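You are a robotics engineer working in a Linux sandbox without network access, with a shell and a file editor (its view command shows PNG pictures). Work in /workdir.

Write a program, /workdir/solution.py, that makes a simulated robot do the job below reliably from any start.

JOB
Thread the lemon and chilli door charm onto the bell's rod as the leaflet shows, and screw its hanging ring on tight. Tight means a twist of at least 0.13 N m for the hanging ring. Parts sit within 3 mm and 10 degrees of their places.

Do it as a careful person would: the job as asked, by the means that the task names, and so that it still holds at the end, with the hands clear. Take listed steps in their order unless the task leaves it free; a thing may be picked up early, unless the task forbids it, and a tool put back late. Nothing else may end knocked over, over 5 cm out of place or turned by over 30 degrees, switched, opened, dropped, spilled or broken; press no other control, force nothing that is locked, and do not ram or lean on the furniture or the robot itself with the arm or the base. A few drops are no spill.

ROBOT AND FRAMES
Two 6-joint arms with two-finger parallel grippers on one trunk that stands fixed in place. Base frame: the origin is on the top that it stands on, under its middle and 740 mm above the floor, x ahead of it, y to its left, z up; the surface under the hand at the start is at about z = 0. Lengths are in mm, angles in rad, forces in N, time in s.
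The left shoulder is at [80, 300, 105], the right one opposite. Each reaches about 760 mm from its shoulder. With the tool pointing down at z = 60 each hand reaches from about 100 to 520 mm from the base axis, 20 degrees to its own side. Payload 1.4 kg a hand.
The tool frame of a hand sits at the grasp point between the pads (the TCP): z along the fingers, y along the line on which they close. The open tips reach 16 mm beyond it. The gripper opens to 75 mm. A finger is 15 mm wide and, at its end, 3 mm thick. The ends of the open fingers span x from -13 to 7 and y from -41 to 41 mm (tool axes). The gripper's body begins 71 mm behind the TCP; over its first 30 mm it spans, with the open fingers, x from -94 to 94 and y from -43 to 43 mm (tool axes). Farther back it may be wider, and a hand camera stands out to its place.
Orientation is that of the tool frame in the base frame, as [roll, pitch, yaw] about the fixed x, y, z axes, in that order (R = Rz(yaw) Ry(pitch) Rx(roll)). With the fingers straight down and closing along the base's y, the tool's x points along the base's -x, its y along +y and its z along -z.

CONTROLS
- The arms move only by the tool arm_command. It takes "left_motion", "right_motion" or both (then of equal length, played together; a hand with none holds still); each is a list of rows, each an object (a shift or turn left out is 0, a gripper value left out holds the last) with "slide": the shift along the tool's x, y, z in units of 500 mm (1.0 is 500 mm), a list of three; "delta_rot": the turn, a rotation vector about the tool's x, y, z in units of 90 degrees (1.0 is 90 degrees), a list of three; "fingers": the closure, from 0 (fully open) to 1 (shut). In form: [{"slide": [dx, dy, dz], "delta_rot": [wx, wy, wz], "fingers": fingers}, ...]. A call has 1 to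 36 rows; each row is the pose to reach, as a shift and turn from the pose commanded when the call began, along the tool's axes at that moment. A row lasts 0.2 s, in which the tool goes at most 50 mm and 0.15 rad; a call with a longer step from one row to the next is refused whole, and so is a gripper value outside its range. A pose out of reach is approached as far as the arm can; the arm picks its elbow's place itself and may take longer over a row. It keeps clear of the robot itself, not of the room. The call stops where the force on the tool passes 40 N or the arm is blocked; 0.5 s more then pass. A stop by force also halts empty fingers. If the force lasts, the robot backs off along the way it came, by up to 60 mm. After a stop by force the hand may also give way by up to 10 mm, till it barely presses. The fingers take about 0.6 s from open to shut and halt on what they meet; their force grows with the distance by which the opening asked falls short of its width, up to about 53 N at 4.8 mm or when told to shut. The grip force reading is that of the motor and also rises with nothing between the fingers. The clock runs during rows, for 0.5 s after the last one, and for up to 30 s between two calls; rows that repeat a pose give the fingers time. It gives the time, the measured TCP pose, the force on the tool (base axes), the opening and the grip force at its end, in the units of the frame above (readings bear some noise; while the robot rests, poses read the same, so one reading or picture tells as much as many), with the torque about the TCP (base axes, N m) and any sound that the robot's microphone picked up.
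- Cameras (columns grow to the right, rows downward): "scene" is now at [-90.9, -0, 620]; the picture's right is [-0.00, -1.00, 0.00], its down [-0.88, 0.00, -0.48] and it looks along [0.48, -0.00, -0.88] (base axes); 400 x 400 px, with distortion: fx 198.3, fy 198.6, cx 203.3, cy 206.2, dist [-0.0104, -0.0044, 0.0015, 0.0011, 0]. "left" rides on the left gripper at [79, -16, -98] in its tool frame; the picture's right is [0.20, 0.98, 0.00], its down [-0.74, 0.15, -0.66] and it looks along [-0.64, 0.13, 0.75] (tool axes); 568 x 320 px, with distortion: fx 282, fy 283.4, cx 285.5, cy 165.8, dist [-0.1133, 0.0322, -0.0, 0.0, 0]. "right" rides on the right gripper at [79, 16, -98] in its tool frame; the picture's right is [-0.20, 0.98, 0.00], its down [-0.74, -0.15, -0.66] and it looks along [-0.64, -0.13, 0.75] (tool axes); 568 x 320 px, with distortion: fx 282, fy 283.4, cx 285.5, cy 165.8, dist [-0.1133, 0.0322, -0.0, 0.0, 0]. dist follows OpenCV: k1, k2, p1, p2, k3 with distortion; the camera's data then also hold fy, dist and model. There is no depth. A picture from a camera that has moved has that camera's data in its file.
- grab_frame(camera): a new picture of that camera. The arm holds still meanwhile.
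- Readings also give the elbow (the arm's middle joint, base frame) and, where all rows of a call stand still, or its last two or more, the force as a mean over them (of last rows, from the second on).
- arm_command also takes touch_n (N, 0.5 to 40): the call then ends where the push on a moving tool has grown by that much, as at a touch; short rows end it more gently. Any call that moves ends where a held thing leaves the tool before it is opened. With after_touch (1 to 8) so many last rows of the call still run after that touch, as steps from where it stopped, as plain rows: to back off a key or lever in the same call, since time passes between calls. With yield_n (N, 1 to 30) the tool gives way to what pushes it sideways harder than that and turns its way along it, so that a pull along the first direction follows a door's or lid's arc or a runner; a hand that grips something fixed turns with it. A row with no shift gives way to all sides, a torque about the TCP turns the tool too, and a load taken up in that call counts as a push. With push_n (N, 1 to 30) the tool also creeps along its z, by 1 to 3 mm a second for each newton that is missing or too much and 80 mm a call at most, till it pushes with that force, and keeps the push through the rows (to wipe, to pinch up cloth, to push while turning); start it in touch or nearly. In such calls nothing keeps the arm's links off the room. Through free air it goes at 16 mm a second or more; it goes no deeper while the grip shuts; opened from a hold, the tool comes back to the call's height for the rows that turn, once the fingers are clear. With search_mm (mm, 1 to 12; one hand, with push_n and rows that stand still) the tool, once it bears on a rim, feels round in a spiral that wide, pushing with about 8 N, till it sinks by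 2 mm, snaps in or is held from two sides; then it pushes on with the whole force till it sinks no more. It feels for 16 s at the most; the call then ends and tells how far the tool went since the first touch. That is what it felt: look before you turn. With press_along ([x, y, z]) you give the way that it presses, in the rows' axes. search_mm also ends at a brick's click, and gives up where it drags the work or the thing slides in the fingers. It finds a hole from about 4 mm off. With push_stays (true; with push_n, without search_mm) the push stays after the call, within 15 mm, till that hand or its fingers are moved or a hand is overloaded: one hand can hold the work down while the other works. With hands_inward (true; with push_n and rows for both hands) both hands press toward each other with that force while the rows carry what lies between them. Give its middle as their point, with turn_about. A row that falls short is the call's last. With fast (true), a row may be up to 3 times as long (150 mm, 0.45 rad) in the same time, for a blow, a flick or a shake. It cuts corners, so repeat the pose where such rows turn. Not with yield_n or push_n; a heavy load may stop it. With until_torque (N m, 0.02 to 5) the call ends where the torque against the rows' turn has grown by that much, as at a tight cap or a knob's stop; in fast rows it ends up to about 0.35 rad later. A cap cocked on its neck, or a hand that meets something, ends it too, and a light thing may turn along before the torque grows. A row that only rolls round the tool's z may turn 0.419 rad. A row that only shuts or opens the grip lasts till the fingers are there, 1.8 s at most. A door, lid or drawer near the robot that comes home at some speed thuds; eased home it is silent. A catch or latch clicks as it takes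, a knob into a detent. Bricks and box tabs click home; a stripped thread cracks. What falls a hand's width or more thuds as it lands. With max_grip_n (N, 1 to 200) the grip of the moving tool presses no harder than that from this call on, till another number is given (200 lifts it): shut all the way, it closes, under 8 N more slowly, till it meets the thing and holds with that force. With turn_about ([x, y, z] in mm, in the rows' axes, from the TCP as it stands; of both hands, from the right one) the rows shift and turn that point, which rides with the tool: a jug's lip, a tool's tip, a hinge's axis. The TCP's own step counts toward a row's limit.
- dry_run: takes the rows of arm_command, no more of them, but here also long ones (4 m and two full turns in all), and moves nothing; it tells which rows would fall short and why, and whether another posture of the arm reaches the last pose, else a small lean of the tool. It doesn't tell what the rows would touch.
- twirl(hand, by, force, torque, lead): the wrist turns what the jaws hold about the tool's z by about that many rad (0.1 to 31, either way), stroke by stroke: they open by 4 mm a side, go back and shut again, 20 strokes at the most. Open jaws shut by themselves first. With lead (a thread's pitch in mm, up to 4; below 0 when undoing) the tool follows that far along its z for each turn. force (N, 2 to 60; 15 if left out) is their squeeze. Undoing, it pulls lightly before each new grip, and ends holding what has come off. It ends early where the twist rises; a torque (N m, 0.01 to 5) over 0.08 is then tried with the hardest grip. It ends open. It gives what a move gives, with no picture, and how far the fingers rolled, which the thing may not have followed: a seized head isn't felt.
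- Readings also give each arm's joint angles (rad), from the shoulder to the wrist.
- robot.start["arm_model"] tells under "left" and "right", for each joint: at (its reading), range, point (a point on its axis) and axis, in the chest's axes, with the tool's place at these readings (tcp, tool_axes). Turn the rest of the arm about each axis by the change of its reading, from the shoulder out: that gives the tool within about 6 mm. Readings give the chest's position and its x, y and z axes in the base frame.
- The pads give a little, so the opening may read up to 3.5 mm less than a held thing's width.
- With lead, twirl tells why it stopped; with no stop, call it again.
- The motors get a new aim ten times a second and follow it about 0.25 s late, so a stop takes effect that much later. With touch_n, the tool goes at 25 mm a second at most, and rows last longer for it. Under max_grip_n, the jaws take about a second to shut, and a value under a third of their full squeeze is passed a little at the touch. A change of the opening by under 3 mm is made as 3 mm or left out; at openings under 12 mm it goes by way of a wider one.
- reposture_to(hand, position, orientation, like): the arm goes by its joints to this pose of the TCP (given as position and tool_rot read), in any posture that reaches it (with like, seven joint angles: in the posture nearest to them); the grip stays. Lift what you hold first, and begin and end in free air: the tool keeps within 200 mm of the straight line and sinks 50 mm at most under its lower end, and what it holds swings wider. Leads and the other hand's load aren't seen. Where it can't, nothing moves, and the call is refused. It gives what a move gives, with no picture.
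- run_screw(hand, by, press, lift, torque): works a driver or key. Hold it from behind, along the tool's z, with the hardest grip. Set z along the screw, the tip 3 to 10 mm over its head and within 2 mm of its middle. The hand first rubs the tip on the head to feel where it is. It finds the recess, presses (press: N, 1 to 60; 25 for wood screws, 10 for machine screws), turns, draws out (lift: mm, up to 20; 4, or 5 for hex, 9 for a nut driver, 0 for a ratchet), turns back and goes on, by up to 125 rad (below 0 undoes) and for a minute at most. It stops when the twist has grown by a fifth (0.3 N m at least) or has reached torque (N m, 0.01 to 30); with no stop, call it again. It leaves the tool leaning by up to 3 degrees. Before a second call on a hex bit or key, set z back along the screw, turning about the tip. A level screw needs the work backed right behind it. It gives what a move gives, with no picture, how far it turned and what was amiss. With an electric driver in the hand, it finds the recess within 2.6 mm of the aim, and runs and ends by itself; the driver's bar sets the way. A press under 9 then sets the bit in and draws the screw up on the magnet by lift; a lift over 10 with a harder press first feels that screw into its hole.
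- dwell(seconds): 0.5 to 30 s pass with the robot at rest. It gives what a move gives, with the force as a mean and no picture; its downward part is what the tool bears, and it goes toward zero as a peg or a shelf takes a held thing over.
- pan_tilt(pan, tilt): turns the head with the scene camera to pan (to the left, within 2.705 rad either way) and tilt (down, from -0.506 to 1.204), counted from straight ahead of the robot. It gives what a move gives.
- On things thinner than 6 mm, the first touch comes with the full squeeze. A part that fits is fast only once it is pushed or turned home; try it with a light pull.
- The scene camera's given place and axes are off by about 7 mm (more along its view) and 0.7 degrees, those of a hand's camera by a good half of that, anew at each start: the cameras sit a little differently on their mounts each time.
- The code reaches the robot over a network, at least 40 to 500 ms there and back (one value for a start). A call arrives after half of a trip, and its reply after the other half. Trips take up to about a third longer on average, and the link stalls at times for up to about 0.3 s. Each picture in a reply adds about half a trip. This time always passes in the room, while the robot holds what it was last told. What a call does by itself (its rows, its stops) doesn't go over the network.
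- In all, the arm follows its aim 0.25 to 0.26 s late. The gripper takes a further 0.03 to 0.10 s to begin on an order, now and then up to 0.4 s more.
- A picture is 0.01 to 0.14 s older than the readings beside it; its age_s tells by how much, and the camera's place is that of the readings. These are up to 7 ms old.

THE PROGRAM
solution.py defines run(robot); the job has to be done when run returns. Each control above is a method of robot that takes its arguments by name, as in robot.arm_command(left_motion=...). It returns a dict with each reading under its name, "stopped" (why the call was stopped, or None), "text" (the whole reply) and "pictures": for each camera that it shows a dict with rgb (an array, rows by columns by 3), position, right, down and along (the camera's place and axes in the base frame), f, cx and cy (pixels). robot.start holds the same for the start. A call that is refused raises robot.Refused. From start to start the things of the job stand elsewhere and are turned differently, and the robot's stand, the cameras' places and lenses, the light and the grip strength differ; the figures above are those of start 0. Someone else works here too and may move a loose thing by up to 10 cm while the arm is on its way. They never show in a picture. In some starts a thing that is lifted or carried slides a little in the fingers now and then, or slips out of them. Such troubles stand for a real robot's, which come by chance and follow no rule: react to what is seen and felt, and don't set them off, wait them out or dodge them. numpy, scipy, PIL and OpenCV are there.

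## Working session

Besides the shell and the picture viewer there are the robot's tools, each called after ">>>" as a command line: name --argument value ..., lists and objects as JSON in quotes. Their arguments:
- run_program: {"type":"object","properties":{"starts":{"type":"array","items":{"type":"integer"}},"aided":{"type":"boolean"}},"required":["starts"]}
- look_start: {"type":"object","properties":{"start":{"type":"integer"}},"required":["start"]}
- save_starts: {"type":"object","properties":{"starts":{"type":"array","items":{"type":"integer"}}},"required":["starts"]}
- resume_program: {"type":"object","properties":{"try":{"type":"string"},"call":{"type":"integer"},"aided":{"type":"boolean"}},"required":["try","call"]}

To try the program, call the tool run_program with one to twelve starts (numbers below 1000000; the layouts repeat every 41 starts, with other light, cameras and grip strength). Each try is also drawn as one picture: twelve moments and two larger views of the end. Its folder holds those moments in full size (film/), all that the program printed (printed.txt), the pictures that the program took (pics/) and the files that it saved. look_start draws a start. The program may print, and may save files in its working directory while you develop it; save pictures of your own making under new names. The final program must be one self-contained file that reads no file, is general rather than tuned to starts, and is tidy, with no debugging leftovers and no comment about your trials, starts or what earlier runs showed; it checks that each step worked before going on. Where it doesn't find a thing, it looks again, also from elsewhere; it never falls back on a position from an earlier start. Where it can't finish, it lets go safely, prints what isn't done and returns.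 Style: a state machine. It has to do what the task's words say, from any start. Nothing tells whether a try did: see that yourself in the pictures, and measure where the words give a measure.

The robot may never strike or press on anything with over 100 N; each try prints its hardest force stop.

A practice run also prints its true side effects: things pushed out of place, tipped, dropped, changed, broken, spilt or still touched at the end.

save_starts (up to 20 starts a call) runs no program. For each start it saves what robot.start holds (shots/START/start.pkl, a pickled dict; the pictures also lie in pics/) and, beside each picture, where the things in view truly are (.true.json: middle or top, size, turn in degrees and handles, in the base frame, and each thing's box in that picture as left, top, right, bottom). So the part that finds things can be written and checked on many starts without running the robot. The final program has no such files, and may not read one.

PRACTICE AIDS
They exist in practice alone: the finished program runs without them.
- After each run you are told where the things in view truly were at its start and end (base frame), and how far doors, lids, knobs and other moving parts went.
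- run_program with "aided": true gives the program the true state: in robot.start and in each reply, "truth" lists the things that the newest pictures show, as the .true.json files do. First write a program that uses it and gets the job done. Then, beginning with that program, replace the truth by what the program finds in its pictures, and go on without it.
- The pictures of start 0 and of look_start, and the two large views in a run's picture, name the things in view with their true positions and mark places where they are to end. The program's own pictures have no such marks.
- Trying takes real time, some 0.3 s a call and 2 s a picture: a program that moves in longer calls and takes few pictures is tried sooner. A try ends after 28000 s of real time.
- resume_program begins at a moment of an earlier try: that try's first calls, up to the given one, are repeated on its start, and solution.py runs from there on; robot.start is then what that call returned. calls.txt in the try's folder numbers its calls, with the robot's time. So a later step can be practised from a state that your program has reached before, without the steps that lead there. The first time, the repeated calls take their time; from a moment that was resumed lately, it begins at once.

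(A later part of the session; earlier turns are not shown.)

>>> run_program --starts '[123,125,126,129,130,132,137,143,146,151,157,158]' --aided true

```text
start 123: the program ran to its end; ended at 933 s after 331 calls; force stops 0; side effects: none; picture: runs/032_start123/film.png
truly, at the start (base frame, mm): coal bead middle [378.0, 241.0, 10.0], turned 75.0 degrees; resin lemon middle [250.0, 259.0, 35.0], turned 50.0 degrees; resin chilli middle [192.0, -208.0, 11.0], turned -84.0 degrees; resin chilli middle [321.0, -209.0, 11.0], turned -95.0 degrees; resin chilli middle [133.0, -206.0, 7.0], turned -76.0 degrees; resin chilli middle [278.0, -209.0, 11.0], turned -86.0 degrees; resin chilli middle [360.0, -211.0, 11.0], turned 94.0 degrees; hanging ring middle [338.0, 200.0, 8.0], turned 179.0 degrees; chilli tray middle [276.0, -210.0, 6.0], turned -90.0 degrees; lemon board middle [246.0, 190.0, 12.0], turned -90.0 degrees; charm leaflet middle [529.0, 34.0, 133.0], turned -86.0 degrees; bell rod middle [236.0, -10.0, 114.0], turned -90.0 degrees; threading block middle [236.0, -10.0, 14.0], turned -90.0 degrees
truly, at the end (base frame, mm): resin lemon middle [237.0, -10.0, 101.0], turned -73.0 degrees; resin chilli middle [239.0, -13.0, 161.0], turned -76.0 degrees; resin chilli middle [234.0, -6.0, 175.0], turned 95.0 degrees; resin chilli middle [133.0, -206.0, 7.0], turned -76.0 degrees; resin chilli middle [235.0, -7.0, 147.0], turned 79.0 degrees; resin chilli middle [239.0, -14.0, 133.0], turned -91.0 degrees; lemon board middle [246.0, 190.0, 12.0], turned -90.0 degrees; bell rod middle [236.0, -10.0, 114.0], turned -90.0 degrees; threading block middle [236.0, -10.0, 14.0], turned -90.0 degrees; charm leaflet middle [529.0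, 34.0, 133.0], turned -86.0 degrees; chilli tray middle [276.0, -210.0, 6.0], turned -90.0 degrees
5] lean [-0.2 -0.1] tip [237.2  -9.2 207.3]
   sight 0.81 0.82 [107.  93.] [11. 34.] miss [-0.3  0.3  8.1] lean [0.2 0. ] tip [237.7  -9.1 207.3]
  905 #316 line_up [35s cpu 2] az97 t25 r1 depth 48
  914 #320 thread [9s cpu 0] 
  917 #321 check FAILED l w74.9 F[-0.7 -2.1 -0.6] q[ 1.09 -0.41  2.19  0.93  2.22  0.36] 
CHECK: the left arm was stopped: left hand out of reach, approached as far as the arm can
  917 #321 recover [0s cpu 0] 
  918 #322 check FAILED l w74.9 F[-0.2 -1.9 -1. ] q[ 1.09 -0.42  2.19  0.93  2.22  0.35] 
CHECK: the left arm was stopped: left hand out of reach, approached as far as the arm can
  918 #322 recover [0s cpu 0] 
  919 #323 check FAILED l w74.9 F[ 1.   0.2 -3.6] q[ 1.09 -0.42  2.19  0.94  2.22  0.35] 
CHECK: the left arm was stopped: left hand out of reach, approached as far as the arm can
  919 #323 recover [0s cpu 0] 
  920 #324 check FAILED l w74.9 F[-0.3  1.2 -1.3] q[ 1.09 -0.42  2.19  0.94  2.22  0.35] 
CHECK: the left arm was stopped: left hand out of reach, approached as far as the arm can
  920 #324 recover [0s cpu 0] 
  921 #325 check FAILED l w74.9 F[-0.7  0.2 -1. ] q[ 1.09 -0.42  2.19  0.94  2.22  0.35] 
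CHECK: the left arm was stopped: left hand out of reach, approached as far as the arm can
  921 #325 recover [0s cpu 0] 
  922 #326 check FAILED l w74.9 F[-1.  -0.6 -0.5] q[ 1.09 -0.42  2.19  0.94  2.22  0.35] 
CHECK: the left arm was stopped: left hand out of reach, approached as far as the arm can
  922 #326 recover [0s cpu 0] 
  923 #327 check FAILED l w74.9 F[-1.2 -0.3 -0.2] q[ 1.09 -0.42  2.19  0.94  2.22  0.35] 
CHECK: the left arm was stopped: left hand out of reach, approached as far as the arm can
  923 #327 recover [0s cpu 0] 
  924 #328 check FAILED l w74.9 F[-0.9 -0.1 -1.2] q[ 1.09 -0.42  2.19  0.94  2.22  0.35] 
CHECK: the left arm was stopped: left hand out of reach, approached as far as the arm can
  924 #328 recover [0s cpu 0] 
  926 #329 check FAILED l w74.9 F[-0.8  1.  -1.6] q[ 1.09 -0.42  2.19  0.94  2.22  0.35] 
CHECK: the left arm was stopped: left hand out of reach, approached as far as the arm can
  926 #329 give_up [0s cpu 0] 
Not done: step 6, the red chilli, is not on the rod
Not done: step 7, the green chilli, is not on the rod
Not done: step 8, the hanging ring, is not on the rod
Not done: the ring is not tight
Not done: a hand may not be clear: the left arm was stopped: left hand out of reach, approached as far as the arm can
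  933 #331 clear [7s cpu 0] 
calls 331 t 932.8 real 852 cpu 69

start 125: the program ran to its end; ended at 1644 s after 706 calls; force stops 0; side effects: none; picture: runs/032_start125/film.png
truly, at the start (base frame, mm): coal bead middle [312.0, 365.0, 18.0], turned -23.0 degrees; resin lemon middle [179.0, 467.0, 24.0], turned 15.0 degrees; resin chilli middle [121.0, -115.0, 7.0], turned -128.0 degrees; resin chilli middle [321.0, -109.0, 11.0], turned -95.0 degrees; resin chilli middle [231.0, -111.0, 11.0], turned 86.0 degrees; resin chilli middle [278.0, -109.0, 11.0], turned -86.0 degrees; resin chilli middle [360.0, -111.0, 11.0], turned 94.0 degrees; hanging ring middle [189.0, 207.0, 15.0], turned 62.0 degrees; lemon board middle [246.0, 290.0, 12.0], turned -90.0 degrees; charm leaflet middle [527.0, 126.0, 133.0], turned -92.0 degrees; chilli tray middle [276.0, -110.0, 6.0], turned -90.0 degrees; bell rod middle [236.0, 90.0, 114.0], turned -90.0 degrees; threading block middle [236.0, 90.0, 14.0], turned -90.0 degrees
truly, at the end (base frame, mm): resin lemon middle [236.0, 89.0, 101.0], turned -8.0 degrees; resin chilli middle [239.0, 86.0, 161.0], turned -77.0 degrees; resin chilli middle [234.0, 93.0, 175.0], turned 94.0 degrees; resin chilli middle [237.0, 85.0, 189.0], turned -101.0 degrees; resin chilli middle [235.0, 93.0, 147.0], turned 79.0 degrees; resin chilli middle [238.0, 85.0, 133.0], turned -93.0 degrees; hanging ring middle [236.0, 89.0, 217.0], turned -49.0 degrees; lemon board middle [246.0, 291.0, 12.0], turned -90.0 degrees; chilli tray middle [276.0, -110.0, 6.0], turned -90.0 degrees; bell rod middle [236.0, 89.0, 114.0], turned -88.0 degrees; threading block middle [236.0, 90.0, 14.0], turned -90.0 degrees
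5 w ['az45', 28.1, 28.1, 28.1] 
   ring 198.0 gap 1.5 yaw 21 xy [234.9  90. ] chilli -104 turn -2 [0.87, 0.5] | 197.0 -159.0 0 [-106, 89, -82, 73, -100] -96.0
   = stroke [-3.14] twist -0.01 w ['az45', 4.6, 4.6, 4.6] 
   ring 197.6 gap 1.5 yaw 110 xy [234.9  89.3] chilli -104 turn 0 [0.92, 0.5] | 197.0 110.0 0 [-106, 88, -83, 73, -100] -96.0
   = stroke [-3.14] twist 0.12 w ['az45', 28.1, 28.1, 28.1] 
   ring 197.3 gap 1.2 yaw 21 xy [235.1  89.7] chilli -105 turn -1 [0.87, 0.5] | 196.0 21.0 0 [-107, 88, -83, 72, -101] -97.0
   = stroke [-3.14] twist 0.08 w ['az45', 4.6, 4.6, 4.6] 
   ring 197.2 gap 1.0 yaw -69 xy [234.8  89.3] chilli -105 turn 0 [0.9, 0.49] | 196.0 -69.0 0 [-107, 87, -84, 72, -101] -97.0
   = stroke [-3.14] twist 0.09 w ['az45', 28.1, 28.1, 28.1] 
   ring 197.1 gap 0.7 yaw 20 xy [235.1  89.7] chilli -106 turn -1 [0.88, 0.5] | 196.0 -159.0 0 [-107, 87, -84, 72, -101] -97.0
   = stroke [-3.14] twist 0.15 w ['az45', 4.6, 4.6, 4.6] 
   ring 196.7 gap 0.8 yaw -70 xy [234.4  89.1] chilli -106 turn -1 [0.9, 0.5] | 196.0 110.0 0 [-109, 86, -85, 71, -102] -98.0
   = stroke [-3.14] twist 0.07 w ['az45', 28.1, 28.1, 28.1] 
   ring 196.7 gap 0.6 yaw 21 xy [235.   89.7] chilli -110 turn -3 [0.88, 0.47] | 196.0 21.0 0 [-112, 83, -87, 68, -104] -100.0
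   = stroke [-3.14] twist 0.2 w ['az45', 4.6, 4.6, 4.6] 
   ring 196.2 gap 0.9 yaw 111 xy [234.9  89.2] chilli -175 turn -65 [0.9, 0.49] | 196.0 -69.0 0 [-177, 18, -153, 3, -169] -165.0
   = stroke [-3.14] twist 0.21 w ['az45', 28.1, 28.1, 28.1] 
 1558 #656 run_down [364s cpu 15] 
   ring 196.5 gap 0.9 yaw 22 xy [234.6  89.8] chilli 151 turn -34 [0.86, 0.51] | 196.0 -159.0 0 [149, -15, 174, -30, 157] 162.0
   = stroke [-3.14 15.  ] twist 0.44 w ['az45', 4.6, 4.9, 4.6] 
 1579 #668 tighten [22s cpu 1] 
   ring 196.6 gap 0.5 yaw 111 xy [235.   89.2] chilli 60 turn -90 [0.9, 0.44] | 196.0 111.0 0 [59, -106, 83, -121, 67] 72.0
   = stroke [-4.37  0.5 ] twist -0.04 w ['az46', 28.1, 28.1, 28.1] 
   ring 196.6 gap 0.6 yaw 22 xy [235.4  89.5] chilli -29 turn -89 [0.86, 0.52] | 196.0 22.0 0 [-30, 165, -6, 150, -22] -17.0
   = stroke [-2.79  0.5 ] twist 0.17 w ['az45', 4.6, 4.6, 4.6] 
   ring 196.7 gap 0.6 yaw -49 xy [234.9  89.3] chilli -99 turn -71 [0.93, 0.52] | 196.0 -49.0 0 [-101, 94, -77, 79, -93] -88.0
   = stroke [-1.24  0.5 ] twist 0.24 w ['az46', 28.1, 28.1, 28.1] 
 1634 #704 square_up [55s cpu 2] 
The charm is threaded and its ring is tight.
 1644 #706 clear [9s cpu 0] 
calls 706 t 1643.8 real 1883 cpu 154

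start 126: the program ran to its end; ended at 1599 s after 500 calls; force stops 0; side effects: none; picture: runs/032_start126/film.png
truly, at the start (base frame, mm): coal bead middle [32.0, 125.0, 18.0], turned 58.0 degrees; resin lemon middle [158.0, 153.0, 35.0], turned 145.0 degrees; resin chilli middle [306.0, -270.0, 7.0], turned -52.0 degrees; resin chilli middle [445.0, -133.0, 11.0], turned -50.0 degrees; resin chilli middle [384.0, -198.0, 11.0], turned 131.0 degrees; resin chilli middle [415.0, -163.0, 11.0], turned -41.0 degrees; resin chilli middle [475.0, -107.0, 11.0], turned 139.0 degrees; hanging ring middle [122.0, 43.0, 16.0], turned -15.0 degrees; chilli tray middle [414.0, -165.0, 6.0], turned -45.0 degrees; charm leaflet middle [508.0, 118.0, 133.0], turned -40.0 degrees; bell rod middle [245.0, -52.0, 114.0], turned -45.0 degrees; threading block middle [245.0, -52.0, 14.0], turned -45.0 degrees; lemon board middle [110.0, 96.0, 12.0], turned -45.0 degrees
truly, at the end (base frame, mm): coal bead middle [245.0, -52.0, 68.0], turned 141.0 degrees; resin lemon middle [245.0, -53.0, 101.0], turned 70.0 degrees; resin chilli middle [241.0, -52.0, 175.0], turned 140.0 degrees; resin chilli middle [248.0, -55.0, 189.0], turned -54.0 degrees; resin chilli middle [241.0, -51.0, 147.0], turned 123.0 degrees; resin chilli middle [249.0, -54.0, 133.0], turned -46.0 degrees; hanging ring middle [260.0, 224.0, 6.0], turned 57.0 degrees; chilli tray middle [415.0, -165.0, 6.0], turned -45.0 degrees; lemon board middle [110.0, 96.0, 12.0], turned -45.0 degrees
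u 0] 
 1105 #389 find [14s cpu 2] green [ 185. -203.    9.] err [-2.  -0.2  1.6] tilt 0/0 yaw 3 0.89 left az-44 t30 r0 w17+16
 1140 #400 pick [35s cpu 2] w 16.4 green [ 165. -184.   65.] err [-3.6  0.8  3. ] tilt 1/1 yaw 2
   sight 0.81 0.81 [106. 111.] [26. 20.] miss [-18.4 -16.9   6. ] lean [0.5 0.2] tip [243.9 -50.4 208.7]
   sight 0.78 0.79 [105.  96.] [14. 21.] miss [-0.9 -0.5  9.7] lean [ 0.2 -0.1] tip [244.3 -50.  208.7]
 1158 #409 line_up [18s cpu 1] az-53 t31 r1 depth 34
 1165 #413 thread [7s cpu 0] 
 1174 #416 check [9s cpu 0] green [249. -52. 190.] err [1.2 2.7 1.4] tilt 0/0 yaw 3 0.75 z 190.4 yaw -6.4 rod [245.0, -52.0, 114.0] y-45.0 t0
 1206 #422 find [32s cpu 17] hangi [121.  44.  15.] err [-1.3  1.2 -1.2] tilt 104/100 yaw -0 0.84 left az-105 t-14 r2 w15+16
 1236 #431 pick [30s cpu 1] w 14.4 hangi [117.  31.  75.] err [-2.5  2.   0.9] tilt 100/100 yaw 178
   sight 0.91 0.38 [46. 24.] [ 0. 17.] miss [-1.2  0.4  8.9] lean [ 2.3 -0.4] tip [244.8 -50.8 207.9]
 1252 #438 line_up FAILED 
LINE_UP: the hanging ring and the rod don't show as expected
 1252 #439 recover [0s cpu 0] 
   sight 0.66 0.17 [41.  4.] [7. 0.] miss [1.2 1.4 8.4] lean [ 1.  -0.2] tip [243.3 -50.9 209.1]
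 1262 #445 line_up FAILED 
LINE_UP: the hanging ring and the rod don't show as expected
 1262 #446 recover [0s cpu 0] 
   sight 0.52 0.20 [47. 20.] [9. 0.] miss [ 0.9  1.9 11. ] lean [ 0.5 -0.1] tip [243.1 -51.4 209. ]
 1272 #452 line_up FAILED 
LINE_UP: the hanging ring and the rod don't show as expected
 1290 #457 recover [18s cpu 0] 
 1320 #467 find FAILED 
FIND: no hanging ring can be taken as it lies
 1320 #467 recover [0s cpu 0] 
 1358 #472 find FAILED 
FIND: no hanging ring can be taken as it lies
 1358 #472 recover [0s cpu 0] 
 1399 #477 find FAILED 
FIND: no hanging ring can be taken as it lies
 1399 #477 recover [0s cpu 0] 
 1433 #481 find FAILED 
FIND: no hanging ring can be taken as it lies
 1433 #481 recover [0s cpu 0] 
 1468 #485 find FAILED 
FIND: no hanging ring can be taken as it lies
 1468 #485 recover [0s cpu 0] 
 1502 #490 find FAILED 
FIND: no hanging ring can be taken as it lies
 1502 #490 recover [0s cpu 0] 
 1537 #494 find FAILED 
FIND: no hanging ring can be taken as it lies
 1537 #494 recover [0s cpu 0] 
 1576 #499 find FAILED 
FIND: no hanging ring can be taken as it lies
 1576 #499 give_up [0s cpu 0] 
Not done: step 8, the hanging ring, is not on the rod
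Not done: the ring is not tight
 1599 #500 clear [23s cpu 0] 
calls 500 t 1599.3 real 1562 cpu 308

start 129: the program ran to its end; ended at 1024 s after 388 calls; force stops 0; side effects: none; picture: runs/032_start129/film.png
truly, at the start (base frame, mm): coal bead middle [250.0, 366.0, 18.0], turned 94.0 degrees; resin lemon middle [420.0, 298.0, 22.0], turned -55.0 degrees; resin chilli middle [284.0, -213.0, 7.0], turned -10.0 degrees; resin chilli middle [370.0, -109.0, 11.0], turned -95.0 degrees; resin chilli middle [281.0, -111.0, 11.0], turned 86.0 degrees; resin chilli middle [328.0, -109.0, 11.0], turned -86.0 degrees; resin chilli middle [410.0, -111.0, 11.0], turned 94.0 degrees; hanging ring middle [346.0, 198.0, 10.0], turned 110.0 degrees; lemon board middle [296.0, 290.0, 12.0], turned -90.0 degrees; chilli tray middle [326.0, -110.0, 6.0], turned -90.0 degrees; charm leaflet middle [567.0, 119.0, 133.0], turned -88.0 degrees; bell rod middle [286.0, 90.0, 114.0], turned -90.0 degrees; threading block middle [286.0, 90.0, 14.0], turned -90.0 degrees
truly, at the end (base frame, mm): resin lemon middle [287.0, 89.0, 101.0], turned 30.0 degrees; resin chilli middle [289.0, 85.0, 133.0], turned -91.0 degrees; resin chilli middle [285.0, 93.0, 147.0], turned 79.0 degrees; resin chilli middle [289.0, 86.0, 161.0], turned -76.0 degrees; resin chilli middle [284.0, 92.0, 175.0], turned 95.0 degrees; resin chilli middle [288.0, 86.0, 189.0], turned -103.0 degrees; hanging ring middle [346.0, 198.0, 10.0], turned 110.0 degrees; lemon board middle [296.0, 290.0, 12.0], turned -90.0 degrees; bell rod middle [286.0, 89.0, 114.0], turned -88.0 degrees; threading block middle [286.0, 90.0, 14.0], turned -90.0 degrees; charm leaflet middle [567.0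, 119.0, 133.0], turned -88.0 degrees; chilli tray middle [326.0, -110.0, 6.0], turned -90.0 degrees
up [22s cpu 2] az84 t34 r-1 depth 34
 1005 #375 thread [6s cpu 0] 
 1008 #376 check FAILED l w74.5 F[-0.9  0.  -2.4] q[ 0.68 -0.51  2.07  1.34  2.18  0.71] 
CHECK: the left arm was stopped: left hand out of reach, approached as far as the arm can
 1008 #376 recover [0s cpu 0] 
 1009 #377 check FAILED l w74.5 F[-0.3  0.3 -0.5] q[ 0.68 -0.51  2.07  1.34  2.18  0.71] 
CHECK: the left arm was stopped: left hand out of reach, approached as far as the arm can
 1009 #377 recover [0s cpu 0] 
 1010 #378 check FAILED l w74.5 F[-1.   0.3 -1.9] q[ 0.68 -0.51  2.07  1.34  2.18  0.71] 
CHECK: the left arm was stopped: left hand out of reach, approached as far as the arm can
 1010 #378 recover [0s cpu 0] 
 1011 #379 check FAILED l w74.5 F[-0.1 -0.3 -1.7] q[ 0.68 -0.51  2.07  1.34  2.18  0.71] 
CHECK: the left arm was stopped: left hand out of reach, approached as far as the arm can
 1011 #379 recover [0s cpu 0] 
 1011 #380 check FAILED l w74.5 F[-0.7 -0.1 -0.2] q[ 0.68 -0.51  2.07  1.34  2.18  0.71] 
CHECK: the left arm was stopped: left hand out of reach, approached as far as the arm can
 1011 #380 recover [0s cpu 0] 
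 1012 #381 check FAILED l w74.5 F[-1.3 -0.6 -1.3] q[ 0.68 -0.51  2.07  1.34  2.18  0.71] 
CHECK: the left arm was stopped: left hand out of reach, approached as far as the arm can
 1012 #381 recover [0s cpu 0] 
 1013 #382 check FAILED l w74.5 F[ 0.2 -0.2 -1.7] q[ 0.68 -0.51  2.07  1.34  2.18  0.71] 
CHECK: the left arm was stopped: left hand out of reach, approached as far as the arm can
 1013 #382 recover [0s cpu 0] 
 1014 #383 check FAILED l w74.5 F[ 0.3 -0.5 -0.6] q[ 0.68 -0.51  2.07  1.34  2.18  0.71] 
CHECK: the left arm was stopped: left hand out of reach, approached as far as the arm can
 1014 #383 recover [0s cpu 0] 
 1015 #384 check FAILED l w74.5 F[-0.3  0.3 -2. ] q[ 0.68 -0.51  2.07  1.34  2.18  0.71] 
CHECK: the left arm was stopped: left hand out of reach, approached as far as the arm can
 1015 #384 recover [0s cpu 0] 
 1016 #385 check FAILED l w74.5 F[ 0.5  0.7 -1.4] q[ 0.68 -0.51  2.07  1.34  2.18  0.71] 
CHECK: the left arm was stopped: left hand out of reach, approached as far as the arm can
 1016 #385 give_up [0s cpu 0] 
Not done: step 7, the green chilli, is not on the rod
Not done: step 8, the hanging ring, is not on the rod
Not done: the ring is not tight
Not done: a hand may not be clear: the left arm was stopped: left hand out of reach, approached as far as the arm can
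 1024 #388 clear [8s cpu 0] 
calls 388 t 1023.7 real 971 cpu 101

start 130: the program ran to its end; ended at 1009 s after 361 calls; force stops 0; side effects: none; picture: runs/032_start130/film.png
truly, at the start (base frame, mm): coal bead middle [264.0, 326.0, 18.0], turned 103.0 degrees; resin lemon middle [292.0, 421.0, 35.0], turned 61.0 degrees; resin chilli middle [242.0, -58.0, 11.0], turned -84.0 degrees; resin chilli middle [371.0, -59.0, 11.0], turned -95.0 degrees; resin chilli middle [281.0, -61.0, 11.0], turned 86.0 degrees; resin chilli middle [328.0, -59.0, 11.0], turned -86.0 degrees; resin chilli middle [410.0, -61.0, 11.0], turned 94.0 degrees; hanging ring middle [213.0, 300.0, 13.0], turned -50.0 degrees; lemon board middle [296.0, 340.0, 12.0], turned -90.0 degrees; bell rod middle [286.0, 140.0, 114.0], turned -90.0 degrees; threading block middle [286.0, 140.0, 14.0], turned -90.0 degrees; charm leaflet middle [566.0, 79.0, 133.0], turned -90.0 degrees; chilli tray middle [326.0, -60.0, 6.0], turned -90.0 degrees
truly, at the end (base frame, mm): resin lemon middle [286.0, 140.0, 101.0], turned 72.0 degrees; resin chilli middle [243.0, -59.0, 11.0], turned -84.0 degrees; resin chilli middle [284.0, 144.0, 147.0], turned 79.0 degrees; resin chilli middle [289.0, 138.0, 161.0], turned -76.0 degrees; resin chilli middle [339.0, -211.0, 7.0], turned -157.0 degrees; resin chilli middle [288.0, 137.0, 133.0], turned -90.0 degrees; hanging ring middle [213.0, 300.0, 13.0], turned -50.0 degrees; lemon board middle [296.0, 340.0, 12.0], turned -90.0 degrees; bell rod middle [286.0, 140.0, 114.0], turned -90.0 degrees; threading block middle [286.0, 140.0, 14.0], turned -90.0 degrees
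0s cpu 0] 
  658 #247 lay_down [18s cpu 1] 
  671 #252 find [12s cpu 8] green [  97. -120.    7.] err [-1.4  0.9 -0.3] tilt 5/0 yaw 2 0.87 right az1 t9 r5 w17+16
  695 #260 pick [24s cpu 0] w 16.2 green [  89. -128.   66.] err [-1.  -0.6 -0.1] tilt 5/5 yaw 3
  695 #260 line_up [0s cpu 0] 
  707 #265 lay_down [12s cpu 0] 
  721 #270 find [14s cpu 3] green [  99. -125.    7.] err [-2.2 -1.1  0.2] tilt 0/0 yaw 2 0.89 left az-149 t35 r-0 w17+16
  758 #281 pick [38s cpu 1] w 15.9 green [ 127. -108.   68.] err [0.6 1.  4.5] tilt 2/1 yaw 2
   sight 0.80 0.93 [112.  99.] [68. 52.] miss [-22.6 -10.7   7.6] lean [-0.3  0.2] tip [284.9 142.5 208.7]
   sight 0.81 0.93 [117.  92.] [63. 52.] miss [0.1 0.  8.1] lean [0.1 0.1] tip [284.7 142.5 208.4]
  781 #291 line_up [22s cpu 2] az-74 t35 r1 depth 62
  789 #295 thread [9s cpu 0] 
  802 #298 check [12s cpu 1] green [288. 139. 161.] err [-0.9  0.7  0.3] tilt 0/0 yaw 1 0.81 z 161.3 yaw 15.0 rod [286.0, 140.0, 114.0] y-90.0 t0
  819 #303 find [17s cpu 7] red c [334. -86.  12.] err [-1.9 -1.  -0.1] tilt 4/45 yaw 1 0.71 right az94 t-7 r3 w17+16
  845 #311 pick [26s cpu 0] w 18.0 red c [338. -82.  79.] err [-0.5 -1.8  5.7] tilt 11/45 yaw -3
  845 #311 line_up [0s cpu 0] 
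  861 #315 lay_down [16s cpu 3] 
  877 #321 find FAILED 
FIND: no red chilli can be taken as it lies
  877 #321 recover [0s cpu 0] 
  891 #325 find FAILED 
FIND: no red chilli can be taken as it lies
  891 #325 recover [0s cpu 0] 
  903 #329 find FAILED 
FIND: no red chilli can be taken as it lies
  903 #329 recover [0s cpu 0] 
  922 #335 find FAILED 
FIND: no red chilli can be taken as it lies
  922 #335 recover [0s cpu 0] 
  933 #339 find FAILED 
FIND: no red chilli can be taken as it lies
  933 #339 recover [0s cpu 0] 
  948 #343 find FAILED 
FIND: no red chilli can be taken as it lies
  948 #343 recover [0s cpu 0] 
  961 #347 find FAILED 
FIND: no red chilli can be taken as it lies
  961 #347 recover [0s cpu 0] 
  974 #351 find FAILED 
FIND: no red chilli can be taken as it lies
  974 #351 recover [0s cpu 0] 
  988 #355 find FAILED 
FIND: no red chilli can be taken as it lies
  988 #355 recover [0s cpu 0] 
 1002 #360 find FAILED 
FIND: no red chilli can be taken as it lies
 1002 #360 give_up [0s cpu 0] 
Not done: step 6, the red chilli, is not on the rod
Not done: step 7, the green chilli, is not on the rod
Not done: step 8, the hanging ring, is not on the rod
Not done: the ring is not tight
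 1009 #361 clear [7s cpu 0] 
calls 361 t 1009.0 real 948 cpu 123

start 132: the program ran to its end; ended at 1463 s after 686 calls; force stops 0; side effects: none; picture: runs/032_start132/film.png
truly, at the start (base frame, mm): coal bead middle [309.0, 218.0, 18.0], turned 63.0 degrees; resin lemon middle [349.0, 298.0, 35.0], turned -137.0 degrees; resin chilli middle [242.0, -158.0, 11.0], turned -84.0 degrees; resin chilli middle [371.0, -159.0, 11.0], turned -95.0 degrees; resin chilli middle [177.0, -135.0, 7.0], turned 72.0 degrees; resin chilli middle [328.0, -159.0, 11.0], turned -86.0 degrees; resin chilli middle [410.0, -161.0, 11.0], turned 94.0 degrees; hanging ring middle [205.0, 186.0, 8.0], turned 6.0 degrees; lemon board middle [292.0, 231.0, 12.0], turned -88.0 degrees; chilli tray middle [326.0, -160.0, 6.0], turned -90.0 degrees; bell rod middle [286.0, 40.0, 114.0], turned -90.0 degrees; threading block middle [286.0, 40.0, 14.0], turned -90.0 degrees; charm leaflet middle [605.0, -66.0, 133.0], turned -89.0 degrees
truly, at the end (base frame, mm): resin lemon middle [287.0, 40.0, 101.0], turned -93.0 degrees; resin chilli middle [289.0, 36.0, 133.0], turned -91.0 degrees; resin chilli middle [285.0, 44.0, 175.0], turned 94.0 degrees; resin chilli middle [288.0, 36.0, 189.0], turned -102.0 degrees; resin chilli middle [285.0, 44.0, 147.0], turned 79.0 degrees; resin chilli middle [289.0, 37.0, 161.0], turned -76.0 degrees; hanging ring middle [287.0, 41.0, 217.0], turned -55.0 degrees; lemon board middle [292.0, 231.0, 12.0], turned -88.0 degrees; chilli tray middle [326.0, -160.0, 6.0], turned -90.0 degrees
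12 w ['az45', 4.6, 4.6, 4.6] 
   ring 197.5 gap 1.2 yaw -3 xy [288.5  40.1] chilli -103 turn -1 [0.92, 0.54] | 197.0 176.0 0 [-105, 90, -80, 74, -96] -95.0
   = stroke [-3.14] twist 0.1 w ['az45', 28.1, 28.1, 28.1] 
   ring 197.3 gap 1.0 yaw -93 xy [288.2  40.2] chilli -104 turn -1 [0.91, 0.56] | 197.0 86.0 0 [-106, 89, -80, 74, -96] -95.0
   = stroke [-3.14] twist 0.13 w ['az45', 4.7, 4.7, 4.7] 
   ring 197.0 gap 0.9 yaw -4 xy [288.5  40.2] chilli -104 turn 0 [0.92, 0.55] | 196.0 -4.0 0 [-106, 89, -81, 74, -96] -95.0
   = stroke [-3.14] twist 0.08 w ['az45', 28.1, 28.1, 28.1] 
   ring 196.9 gap 0.8 yaw -93 xy [288.3  40.4] chilli -105 turn -1 [0.91, 0.56] | 196.0 -94.0 0 [-106, 89, -81, 73, -97] -95.0
   = stroke [-3.14] twist 0.1 w ['az45', 4.7, 4.7, 4.7] 
   ring 196.5 gap 0.4 yaw -4 xy [288.5  40.4] chilli -104 turn 0 [0.92, 0.55] | 196.0 176.0 0 [-106, 89, -81, 73, -97] -96.0
   = stroke [-3.14] twist 0.05 w ['az45', 28.1, 28.1, 28.1] 
   ring 196.5 gap 0.4 yaw -94 xy [288.2  40.3] chilli -106 turn -2 [0.91, 0.57] | 196.0 86.0 0 [-108, 88, -82, 72, -98] -96.0
   = stroke [-3.14] twist 0.08 w ['az45', 4.7, 4.7, 4.7] 
   ring 196.4 gap 0.8 yaw -3 xy [287.2  41.1] chilli -146 turn -40 [0.92, 0.61] | 196.0 -3.0 0 [-147, 48, -121, 33, -137] -135.0
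   = stroke [-3.14] twist 0.13 w ['az45', 28.1, 28.1, 28.1] 
 1363 #624 run_down [311s cpu 15] 
   ring 196.4 gap 0.7 yaw 87 xy [287.4  40.7] chilli -160 turn -14 [0.91, 0.62] | 196.0 -93.0 0 [-163, 33, -137, 18, -152] -150.0
   = stroke [-3.14 15.  ] twist 0.42 w ['az45', 4.7, 4.8, 4.7] 
   ring 196.3 gap 0.7 yaw -3 xy [287.   40.5] chilli 109 turn -91 [0.91, 0.59] | 196.0 177.0 0 [107, -57, 133, -72, 118] 120.0
   = stroke [-3.14  0.5 ] twist 0.08 w ['az46', 28.1, 28.1, 28.1] 
   ring 196.4 gap 0.4 yaw 88 xy [287.3  40.9] chilli 42 turn -66 [0.91, 0.68] | 196.0 87.0 0 [41, -124, 67, -139, 51] 54.0
   = stroke [-3.14 18.  ] twist 0.51 w ['az46', 4.7, 4.8, 4.7] 
 1421 #660 tighten [58s cpu 2] 
   ring 196.3 gap 0.6 yaw -3 xy [287.2  40.2] chilli -49 turn -91 [0.93, 0.51] | 196.0 -4.0 0 [-50, 145, -24, 130, -39] -37.0
   = stroke [-2.51  0.5 ] twist 0.29 w ['az46', 28.1, 28.1, 28.1] 
   ring 196.5 gap 0.5 yaw -55 xy [288.1  40.5] chilli -100 turn -51 [0.9, 0.57] | 196.0 -55.0 0 [-102, 94, -76, 79, -91] -89.0
   = stroke [-0.92  0.5 ] twist 0.12 w ['az45', 4.7, 4.7, 4.7] 
 1455 #684 square_up [34s cpu 2] 
The charm is threaded and its ring is tight.
 1463 #686 clear [8s cpu 0] 
calls 686 t 1462.9 real 1676 cpu 112

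start 137: the program ran to its end; ended at 420 s after 123 calls; force stops 0; side effects: none; picture: runs/032_start137/film.png
truly, at the start (base frame, mm): coal bead middle [222.0, 335.0, 11.0], turned -179.0 degrees; resin lemon middle [488.0, 296.0, 22.0], turned -65.0 degrees; resin chilli middle [242.0, -158.0, 11.0], turned -84.0 degrees; resin chilli middle [371.0, -159.0, 11.0], turned -95.0 degrees; resin chilli middle [281.0, -161.0, 11.0], turned 86.0 degrees; resin chilli middle [328.0, -159.0, 11.0], turned -86.0 degrees; resin chilli middle [410.0, -161.0, 11.0], turned 94.0 degrees; hanging ring middle [333.0, 325.0, 12.0], turned -11.0 degrees; lemon board middle [299.0, 237.0, 12.0], turned -89.0 degrees; chilli tray middle [326.0, -160.0, 6.0], turned -90.0 degrees; bell rod middle [286.0, 40.0, 114.0], turned -90.0 degrees; threading block middle [286.0, 40.0, 14.0], turned -90.0 degrees; charm leaflet middle [594.0, 68.0, 133.0], turned -85.0 degrees
truly, at the end (base frame, mm): coal bead middle [286.0, 40.0, 68.0], turned 23.0 degrees; resin lemon middle [488.0, 296.0, 22.0], turned -65.0 degrees; resin chilli middle [242.0, -158.0, 11.0], turned -84.0 degrees; resin chilli middle [371.0, -159.0, 11.0], turned -95.0 degrees; resin chilli middle [281.0, -161.0, 11.0], turned 86.0 degrees; resin chilli middle [328.0, -159.0, 11.0], turned -86.0 degrees; resin chilli middle [410.0, -161.0, 11.0], turned 94.0 degrees; hanging ring middle [333.0, 325.0, 12.0], turned -11.0 degrees; lemon board middle [299.0, 237.0, 12.0], turned -89.0 degrees; chilli tray middle [326.0, -160.0, 6.0], turned -90.0 degrees
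    8 #4 survey [8s cpu 3] 
  104 #34 calibrate [96s cpu 11] [285.47  38.62   0.  ] [ 0.3  0.  -0.1 -2.2  1.1  5. ] [ 0.5 -0.1 -0.3  2.   0.4  1.6] board [297. 236.   0.] tray [ 326. -161.   -0.] leaf [592.  67.   0.]
  156 #50 find [52s cpu 4] coal  [221. 337.  11.] err [-1.1  2.5 -0.5] tilt 89/90 0.84 left az91 t-21 r-0 w23+16
  172 #57 pick [16s cpu 0] w 20.5 coal  [220. 352.  72.] err [-2.2  1.2  0. ] tilt 89/90
   sight 0.98 0.99 [32. 14.] [114.  75.] miss [ 0.2 -0.2  9.3] lean [-0.3 -0.1] tip [285.1  39.6 209.1]
   sight 0.98 0.99 [32. 16.] [117.  75.] miss [ 0.  -0.2  8.4] lean [-0.3  0.3] tip [285.4  40.1 209.1]
  195 #68 line_up [24s cpu 1] az-45 t67 r-0 depth 156
  212 #73 thread [16s cpu 0] 
  222 #76 check [10s cpu 0] coal  [285.  40.  72.] err [-1.1 -0.1  3.5] tilt 0/0 0.80 z 71.5 yaw 0.5 rod [286.0, 40.0, 114.0] y-90.0 t0
  237 #80 find FAILED 
FIND: no lemon can be taken as it lies
  237 #80 recover [0s cpu 0] 
  254 #84 find FAILED 
FIND: no lemon can be taken as it lies
  254 #84 recover [0s cpu 0] 
  272 #88 find FAILED 
FIND: no lemon can be taken as it lies
  272 #88 recover [0s cpu 0] 
  288 #92 find FAILED 
FIND: no lemon can be taken as it lies
  288 #92 recover [0s cpu 0] 
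  306 #96 find FAILED 
FIND: no lemon can be taken as it lies
  306 #96 recover [0s cpu 0] 
  322 #100 find FAILED 
FIND: no lemon can be taken as it lies
  322 #100 recover [0s cpu 0] 
  339 #104 find FAILED 
FIND: no lemon can be taken as it lies
  339 #104 recover [0s cpu 0] 
  359 #110 find FAILED 
FIND: no lemon can be taken as it lies
  359 #110 recover [0s cpu 0] 
  376 #114 find FAILED 
FIND: no lemon can be taken as it lies
  376 #114 recover [0s cpu 0] 
  392 #118 find FAILED 
FIND: no lemon can be taken as it lies
  392 #118 recover [0s cpu 0] 
  409 #122 find FAILED 
FIND: no lemon can be taken as it lies
  409 #122 give_up [0s cpu 0] 
Not done: step 2, the lemon, is not on the rod
Not done: step 3, the green chilli, is not on the rod
Not done: step 4, the red chilli, is not on the rod
Not done: step 5, the green chilli, is not on the rod
Not done: step 6, the red chilli, is not on the rod
Not done: step 7, the green chilli, is not on the rod
Not done: step 8, the hanging ring, is not on the rod
Not done: the ring is not tight
  420 #123 clear [11s cpu 0] 
calls 123 t 420.2 real 444 cpu 107

start 143: the program ran to its end; ended at 1610 s after 681 calls; force stops 0; side effects: none; picture: runs/032_start143/film.png
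truly, at the start (base frame, mm): resin lemon middle [348.0, 326.0, 35.0], turned -137.0 degrees; resin chilli middle [246.0, -83.0, 11.0], turned 86.0 degrees; resin chilli middle [371.0, -59.0, 11.0], turned -95.0 degrees; resin chilli middle [170.0, -95.0, 7.0], turned -112.0 degrees; resin chilli middle [328.0, -59.0, 11.0], turned -86.0 degrees; resin chilli middle [410.0, -61.0, 11.0], turned 94.0 degrees; hanging ring middle [285.0, 426.0, 9.0], turned 124.0 degrees; lemon board middle [281.0, 328.0, 12.0], turned -87.0 degrees; bell rod middle [286.0, 140.0, 114.0], turned -90.0 degrees; threading block middle [286.0, 140.0, 14.0], turned -90.0 degrees; charm leaflet middle [572.0, 162.0, 133.0], turned -88.0 degrees; chilli tray middle [326.0, -60.0, 6.0], turned -90.0 degrees
truly, at the end (base frame, mm): resin lemon middle [286.0, 141.0, 101.0], turned -149.0 degrees; resin chilli middle [289.0, 138.0, 161.0], turned -79.0 degrees; resin chilli middle [285.0, 145.0, 147.0], turned 77.0 degrees; resin chilli middle [289.0, 137.0, 133.0], turned -93.0 degrees; resin chilli middle [284.0, 145.0, 175.0], turned 92.0 degrees; resin chilli middle [287.0, 137.0, 189.0], turned -104.0 degrees; hanging ring middle [286.0, 141.0, 217.0], turned -72.0 degrees; lemon board middle [281.0, 328.0, 12.0], turned -87.0 degrees; bell rod middle [286.0, 141.0, 114.0], turned -91.0 degrees; threading block middle [286.0, 140.0, 14.0], turned -90.0 degrees
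 twist 0.13 w ['az46', 4.4, 4.4, 4.4] 
   ring 196.4 gap 1.5 yaw 10 xy [286.9 139.2] chilli -105 turn 0 [0.91, 0.7] | 197.0 -170.0 0 [-106, 89, -83, 73, -97] -96.0
   = stroke [-3.14] twist 0.13 w ['az45', 27.9, 27.9, 27.9] 
   ring 196.1 gap 1.2 yaw 100 xy [286.7 139.3] chilli -106 turn -1 [0.92, 0.7] | 197.0 100.0 0 [-107, 88, -83, 73, -97] -97.0
   = stroke [-3.14] twist 0.05 w ['az45', 4.8, 4.8, 4.8] 
   ring 196.0 gap 1.0 yaw 10 xy [286.9 139.2] chilli -106 turn 0 [0.9, 0.7] | 197.0 10.0 0 [-107, 88, -83, 72, -98] -97.0
   = stroke [-3.14] twist 0.05 w ['az45', 27.9, 27.9, 27.9] 
   ring 195.8 gap 0.8 yaw -80 xy [286.8 139.1] chilli -107 turn -1 [0.93, 0.72] | 196.0 -80.0 0 [-108, 88, -84, 72, -98] -97.0
   = stroke [-3.14] twist 0.03 w ['az46', 4.4, 4.4, 4.4] 
   ring 195.6 gap 0.6 yaw 10 xy [286.8 139.2] chilli -107 turn 0 [0.91, 0.7] | 196.0 -170.0 0 [-108, 88, -84, 72, -98] -97.0
   = stroke [-3.14] twist -0.01 w ['az45', 27.9, 27.9, 27.9] 
   ring 195.4 gap 0.4 yaw 100 xy [286.5 139. ] chilli -108 turn -1 [0.92, 0.71] | 196.0 100.0 0 [-109, 87, -85, 71, -99] -98.0
   = stroke [-3.14] twist 0.11 w ['az46', 4.4, 4.4, 4.4] 
   ring 195.1 gap 0.4 yaw 10 xy [286.8 139.4] chilli -110 turn -2 [0.93, 0.69] | 196.0 10.0 0 [-111, 85, -87, 69, -100] -99.0
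   = stroke [-3.14] twist 0.23 w ['az45', 27.9, 27.9, 27.9] 
   ring 195.1 gap 0.4 yaw -79 xy [286.9 140. ] chilli -161 turn -51 [0.92, 0.64] | 196.0 -79.0 0 [-161, 35, -136, 20, -150] -148.0
   = stroke [-3.14] twist 0.14 w ['az45', 4.4, 4.4, 4.4] 
 1521 #631 run_down [369s cpu 15] 
   ring 195.2 gap 0.2 yaw 10 xy [287.  140.2] chilli 112 turn -88 [0.91, 0.64] | 196.0 -170.0 0 [110, -54, 135, -69, 121] 123.0
   = stroke [-3.14  0.5 ] twist 0.07 w ['az46', 27.9, 27.9, 27.9] 
   ring 195.1 gap 0.5 yaw -80 xy [286.5 140.2] chilli 70 turn -42 [0.92, 0.74] | 196.0 100.0 0 [68, -96, 93, -111, 80] 81.0
   = stroke [-3.14 15.  ] twist 0.33 w ['az46', 4.4, 4.8, 4.8] 
 1563 #655 tighten [42s cpu 2] 
   ring 195.1 gap 0.1 yaw 10 xy [286.9 139.6] chilli -20 turn -89 [0.91, 0.57] | 196.0 10.0 0 [-22, 174, 3, 159, -10] -8.0
   = stroke [-3.   0.5] twist 0.03 w ['az46', 27.9, 27.9, 27.9] 
   ring 195.0 gap 0.6 yaw -72 xy [286.3 140.5] chilli -103 turn -83 [0.96, 0.71] | 196.0 -72.0 0 [-104, 92, -79, 77, -93] -91.0
   = stroke [-1.45  0.5 ] twist 0.08 w ['az46', 4.4, 4.4, 4.4] 
 1602 #679 square_up [39s cpu 2] 
The charm is threaded and its ring is tight.
 1610 #681 clear [8s cpu 0] 
calls 681 t 1610.0 real 1833 cpu 123

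start 146: the program ran to its end; ended at 2603 s after 811 calls; force stops 0; side effects: none; picture: runs/032_start146/film.png
truly, at the start (base frame, mm): coal bead middle [291.0, 230.0, 11.0], turned 178.0 degrees; resin lemon middle [281.0, 325.0, 35.0], turned 134.0 degrees; resin chilli middle [173.0, -44.0, 7.0], turned 104.0 degrees; resin chilli middle [371.0, -59.0, 11.0], turned -95.0 degrees; resin chilli middle [281.0, -61.0, 11.0], turned 86.0 degrees; resin chilli middle [328.0, -59.0, 11.0], turned -86.0 degrees; resin chilli middle [410.0, -61.0, 11.0], turned 94.0 degrees; hanging ring middle [210.0, 268.0, 9.0], turned 22.0 degrees; lemon board middle [296.0, 340.0, 12.0], turned -90.0 degrees; charm leaflet middle [576.0, 204.0, 133.0], turned -94.0 degrees; bell rod middle [286.0, 140.0, 114.0], turned -90.0 degrees; threading block middle [286.0, 140.0, 14.0], turned -90.0 degrees; chilli tray middle [326.0, -60.0, 6.0], turned -90.0 degrees
truly, at the end (base frame, mm): coal bead middle [287.0, 141.0, 68.0], turned -12.0 degrees; resin lemon middle [287.0, 141.0, 101.0], turned 125.0 degrees; resin chilli middle [290.0, 137.0, 161.0], turned -76.0 degrees; resin chilli middle [284.0, 143.0, 175.0], turned 95.0 degrees; resin chilli middle [289.0, 136.0, 133.0], turned -91.0 degrees; resin chilli middle [286.0, 145.0, 147.0], turned 79.0 degrees; resin chilli middle [410.0, -243.0, 8.0], turned 123.0 degrees; hanging ring middle [210.0, 268.0, 9.0], turned 22.0 degrees; lemon board middle [296.0, 340.0, 12.0], turned -90.0 degrees; bell rod middle [287.0, 140.0, 114.0], turned -90.0 degrees; threading block middle [286.0, 140.0, 14.0], turned -90.0 degrees
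1844 #577 line_up [32s cpu 1] az-86 t31 r-2 depth 48
 1853 #581 thread [9s cpu 0] 
 1868 #585 check [15s cpu 1] red c [285. 143. 175.] err [ 1.3  0.3 -0.4] tilt 0/0 yaw 1 0.79 z 174.6 yaw -174.2 rod [287.0, 140.0, 114.0] y-90.0 t0
 1904 #595 find [36s cpu 6] green [ 406. -243.    6.] err [-4.1 -0.2 -1.6] tilt 14/68 yaw 1 0.72 right az125 t-1 r13 w17+6
 1914 #598 pick FAILED 
PICK: the green chilli is not where it lay
 1914 #598 recover [0s cpu 0] 
 2003 #625 find [89s cpu 9] green [ 406. -244.    5.] err [-3.6 -0.5 -3. ] tilt 0/68 yaw -0 0.71 right az-57 t40 r-0 w17+16
 2016 #629 pick FAILED 
PICK: the green chilli is not where it lay
 2016 #629 recover [0s cpu 0] 
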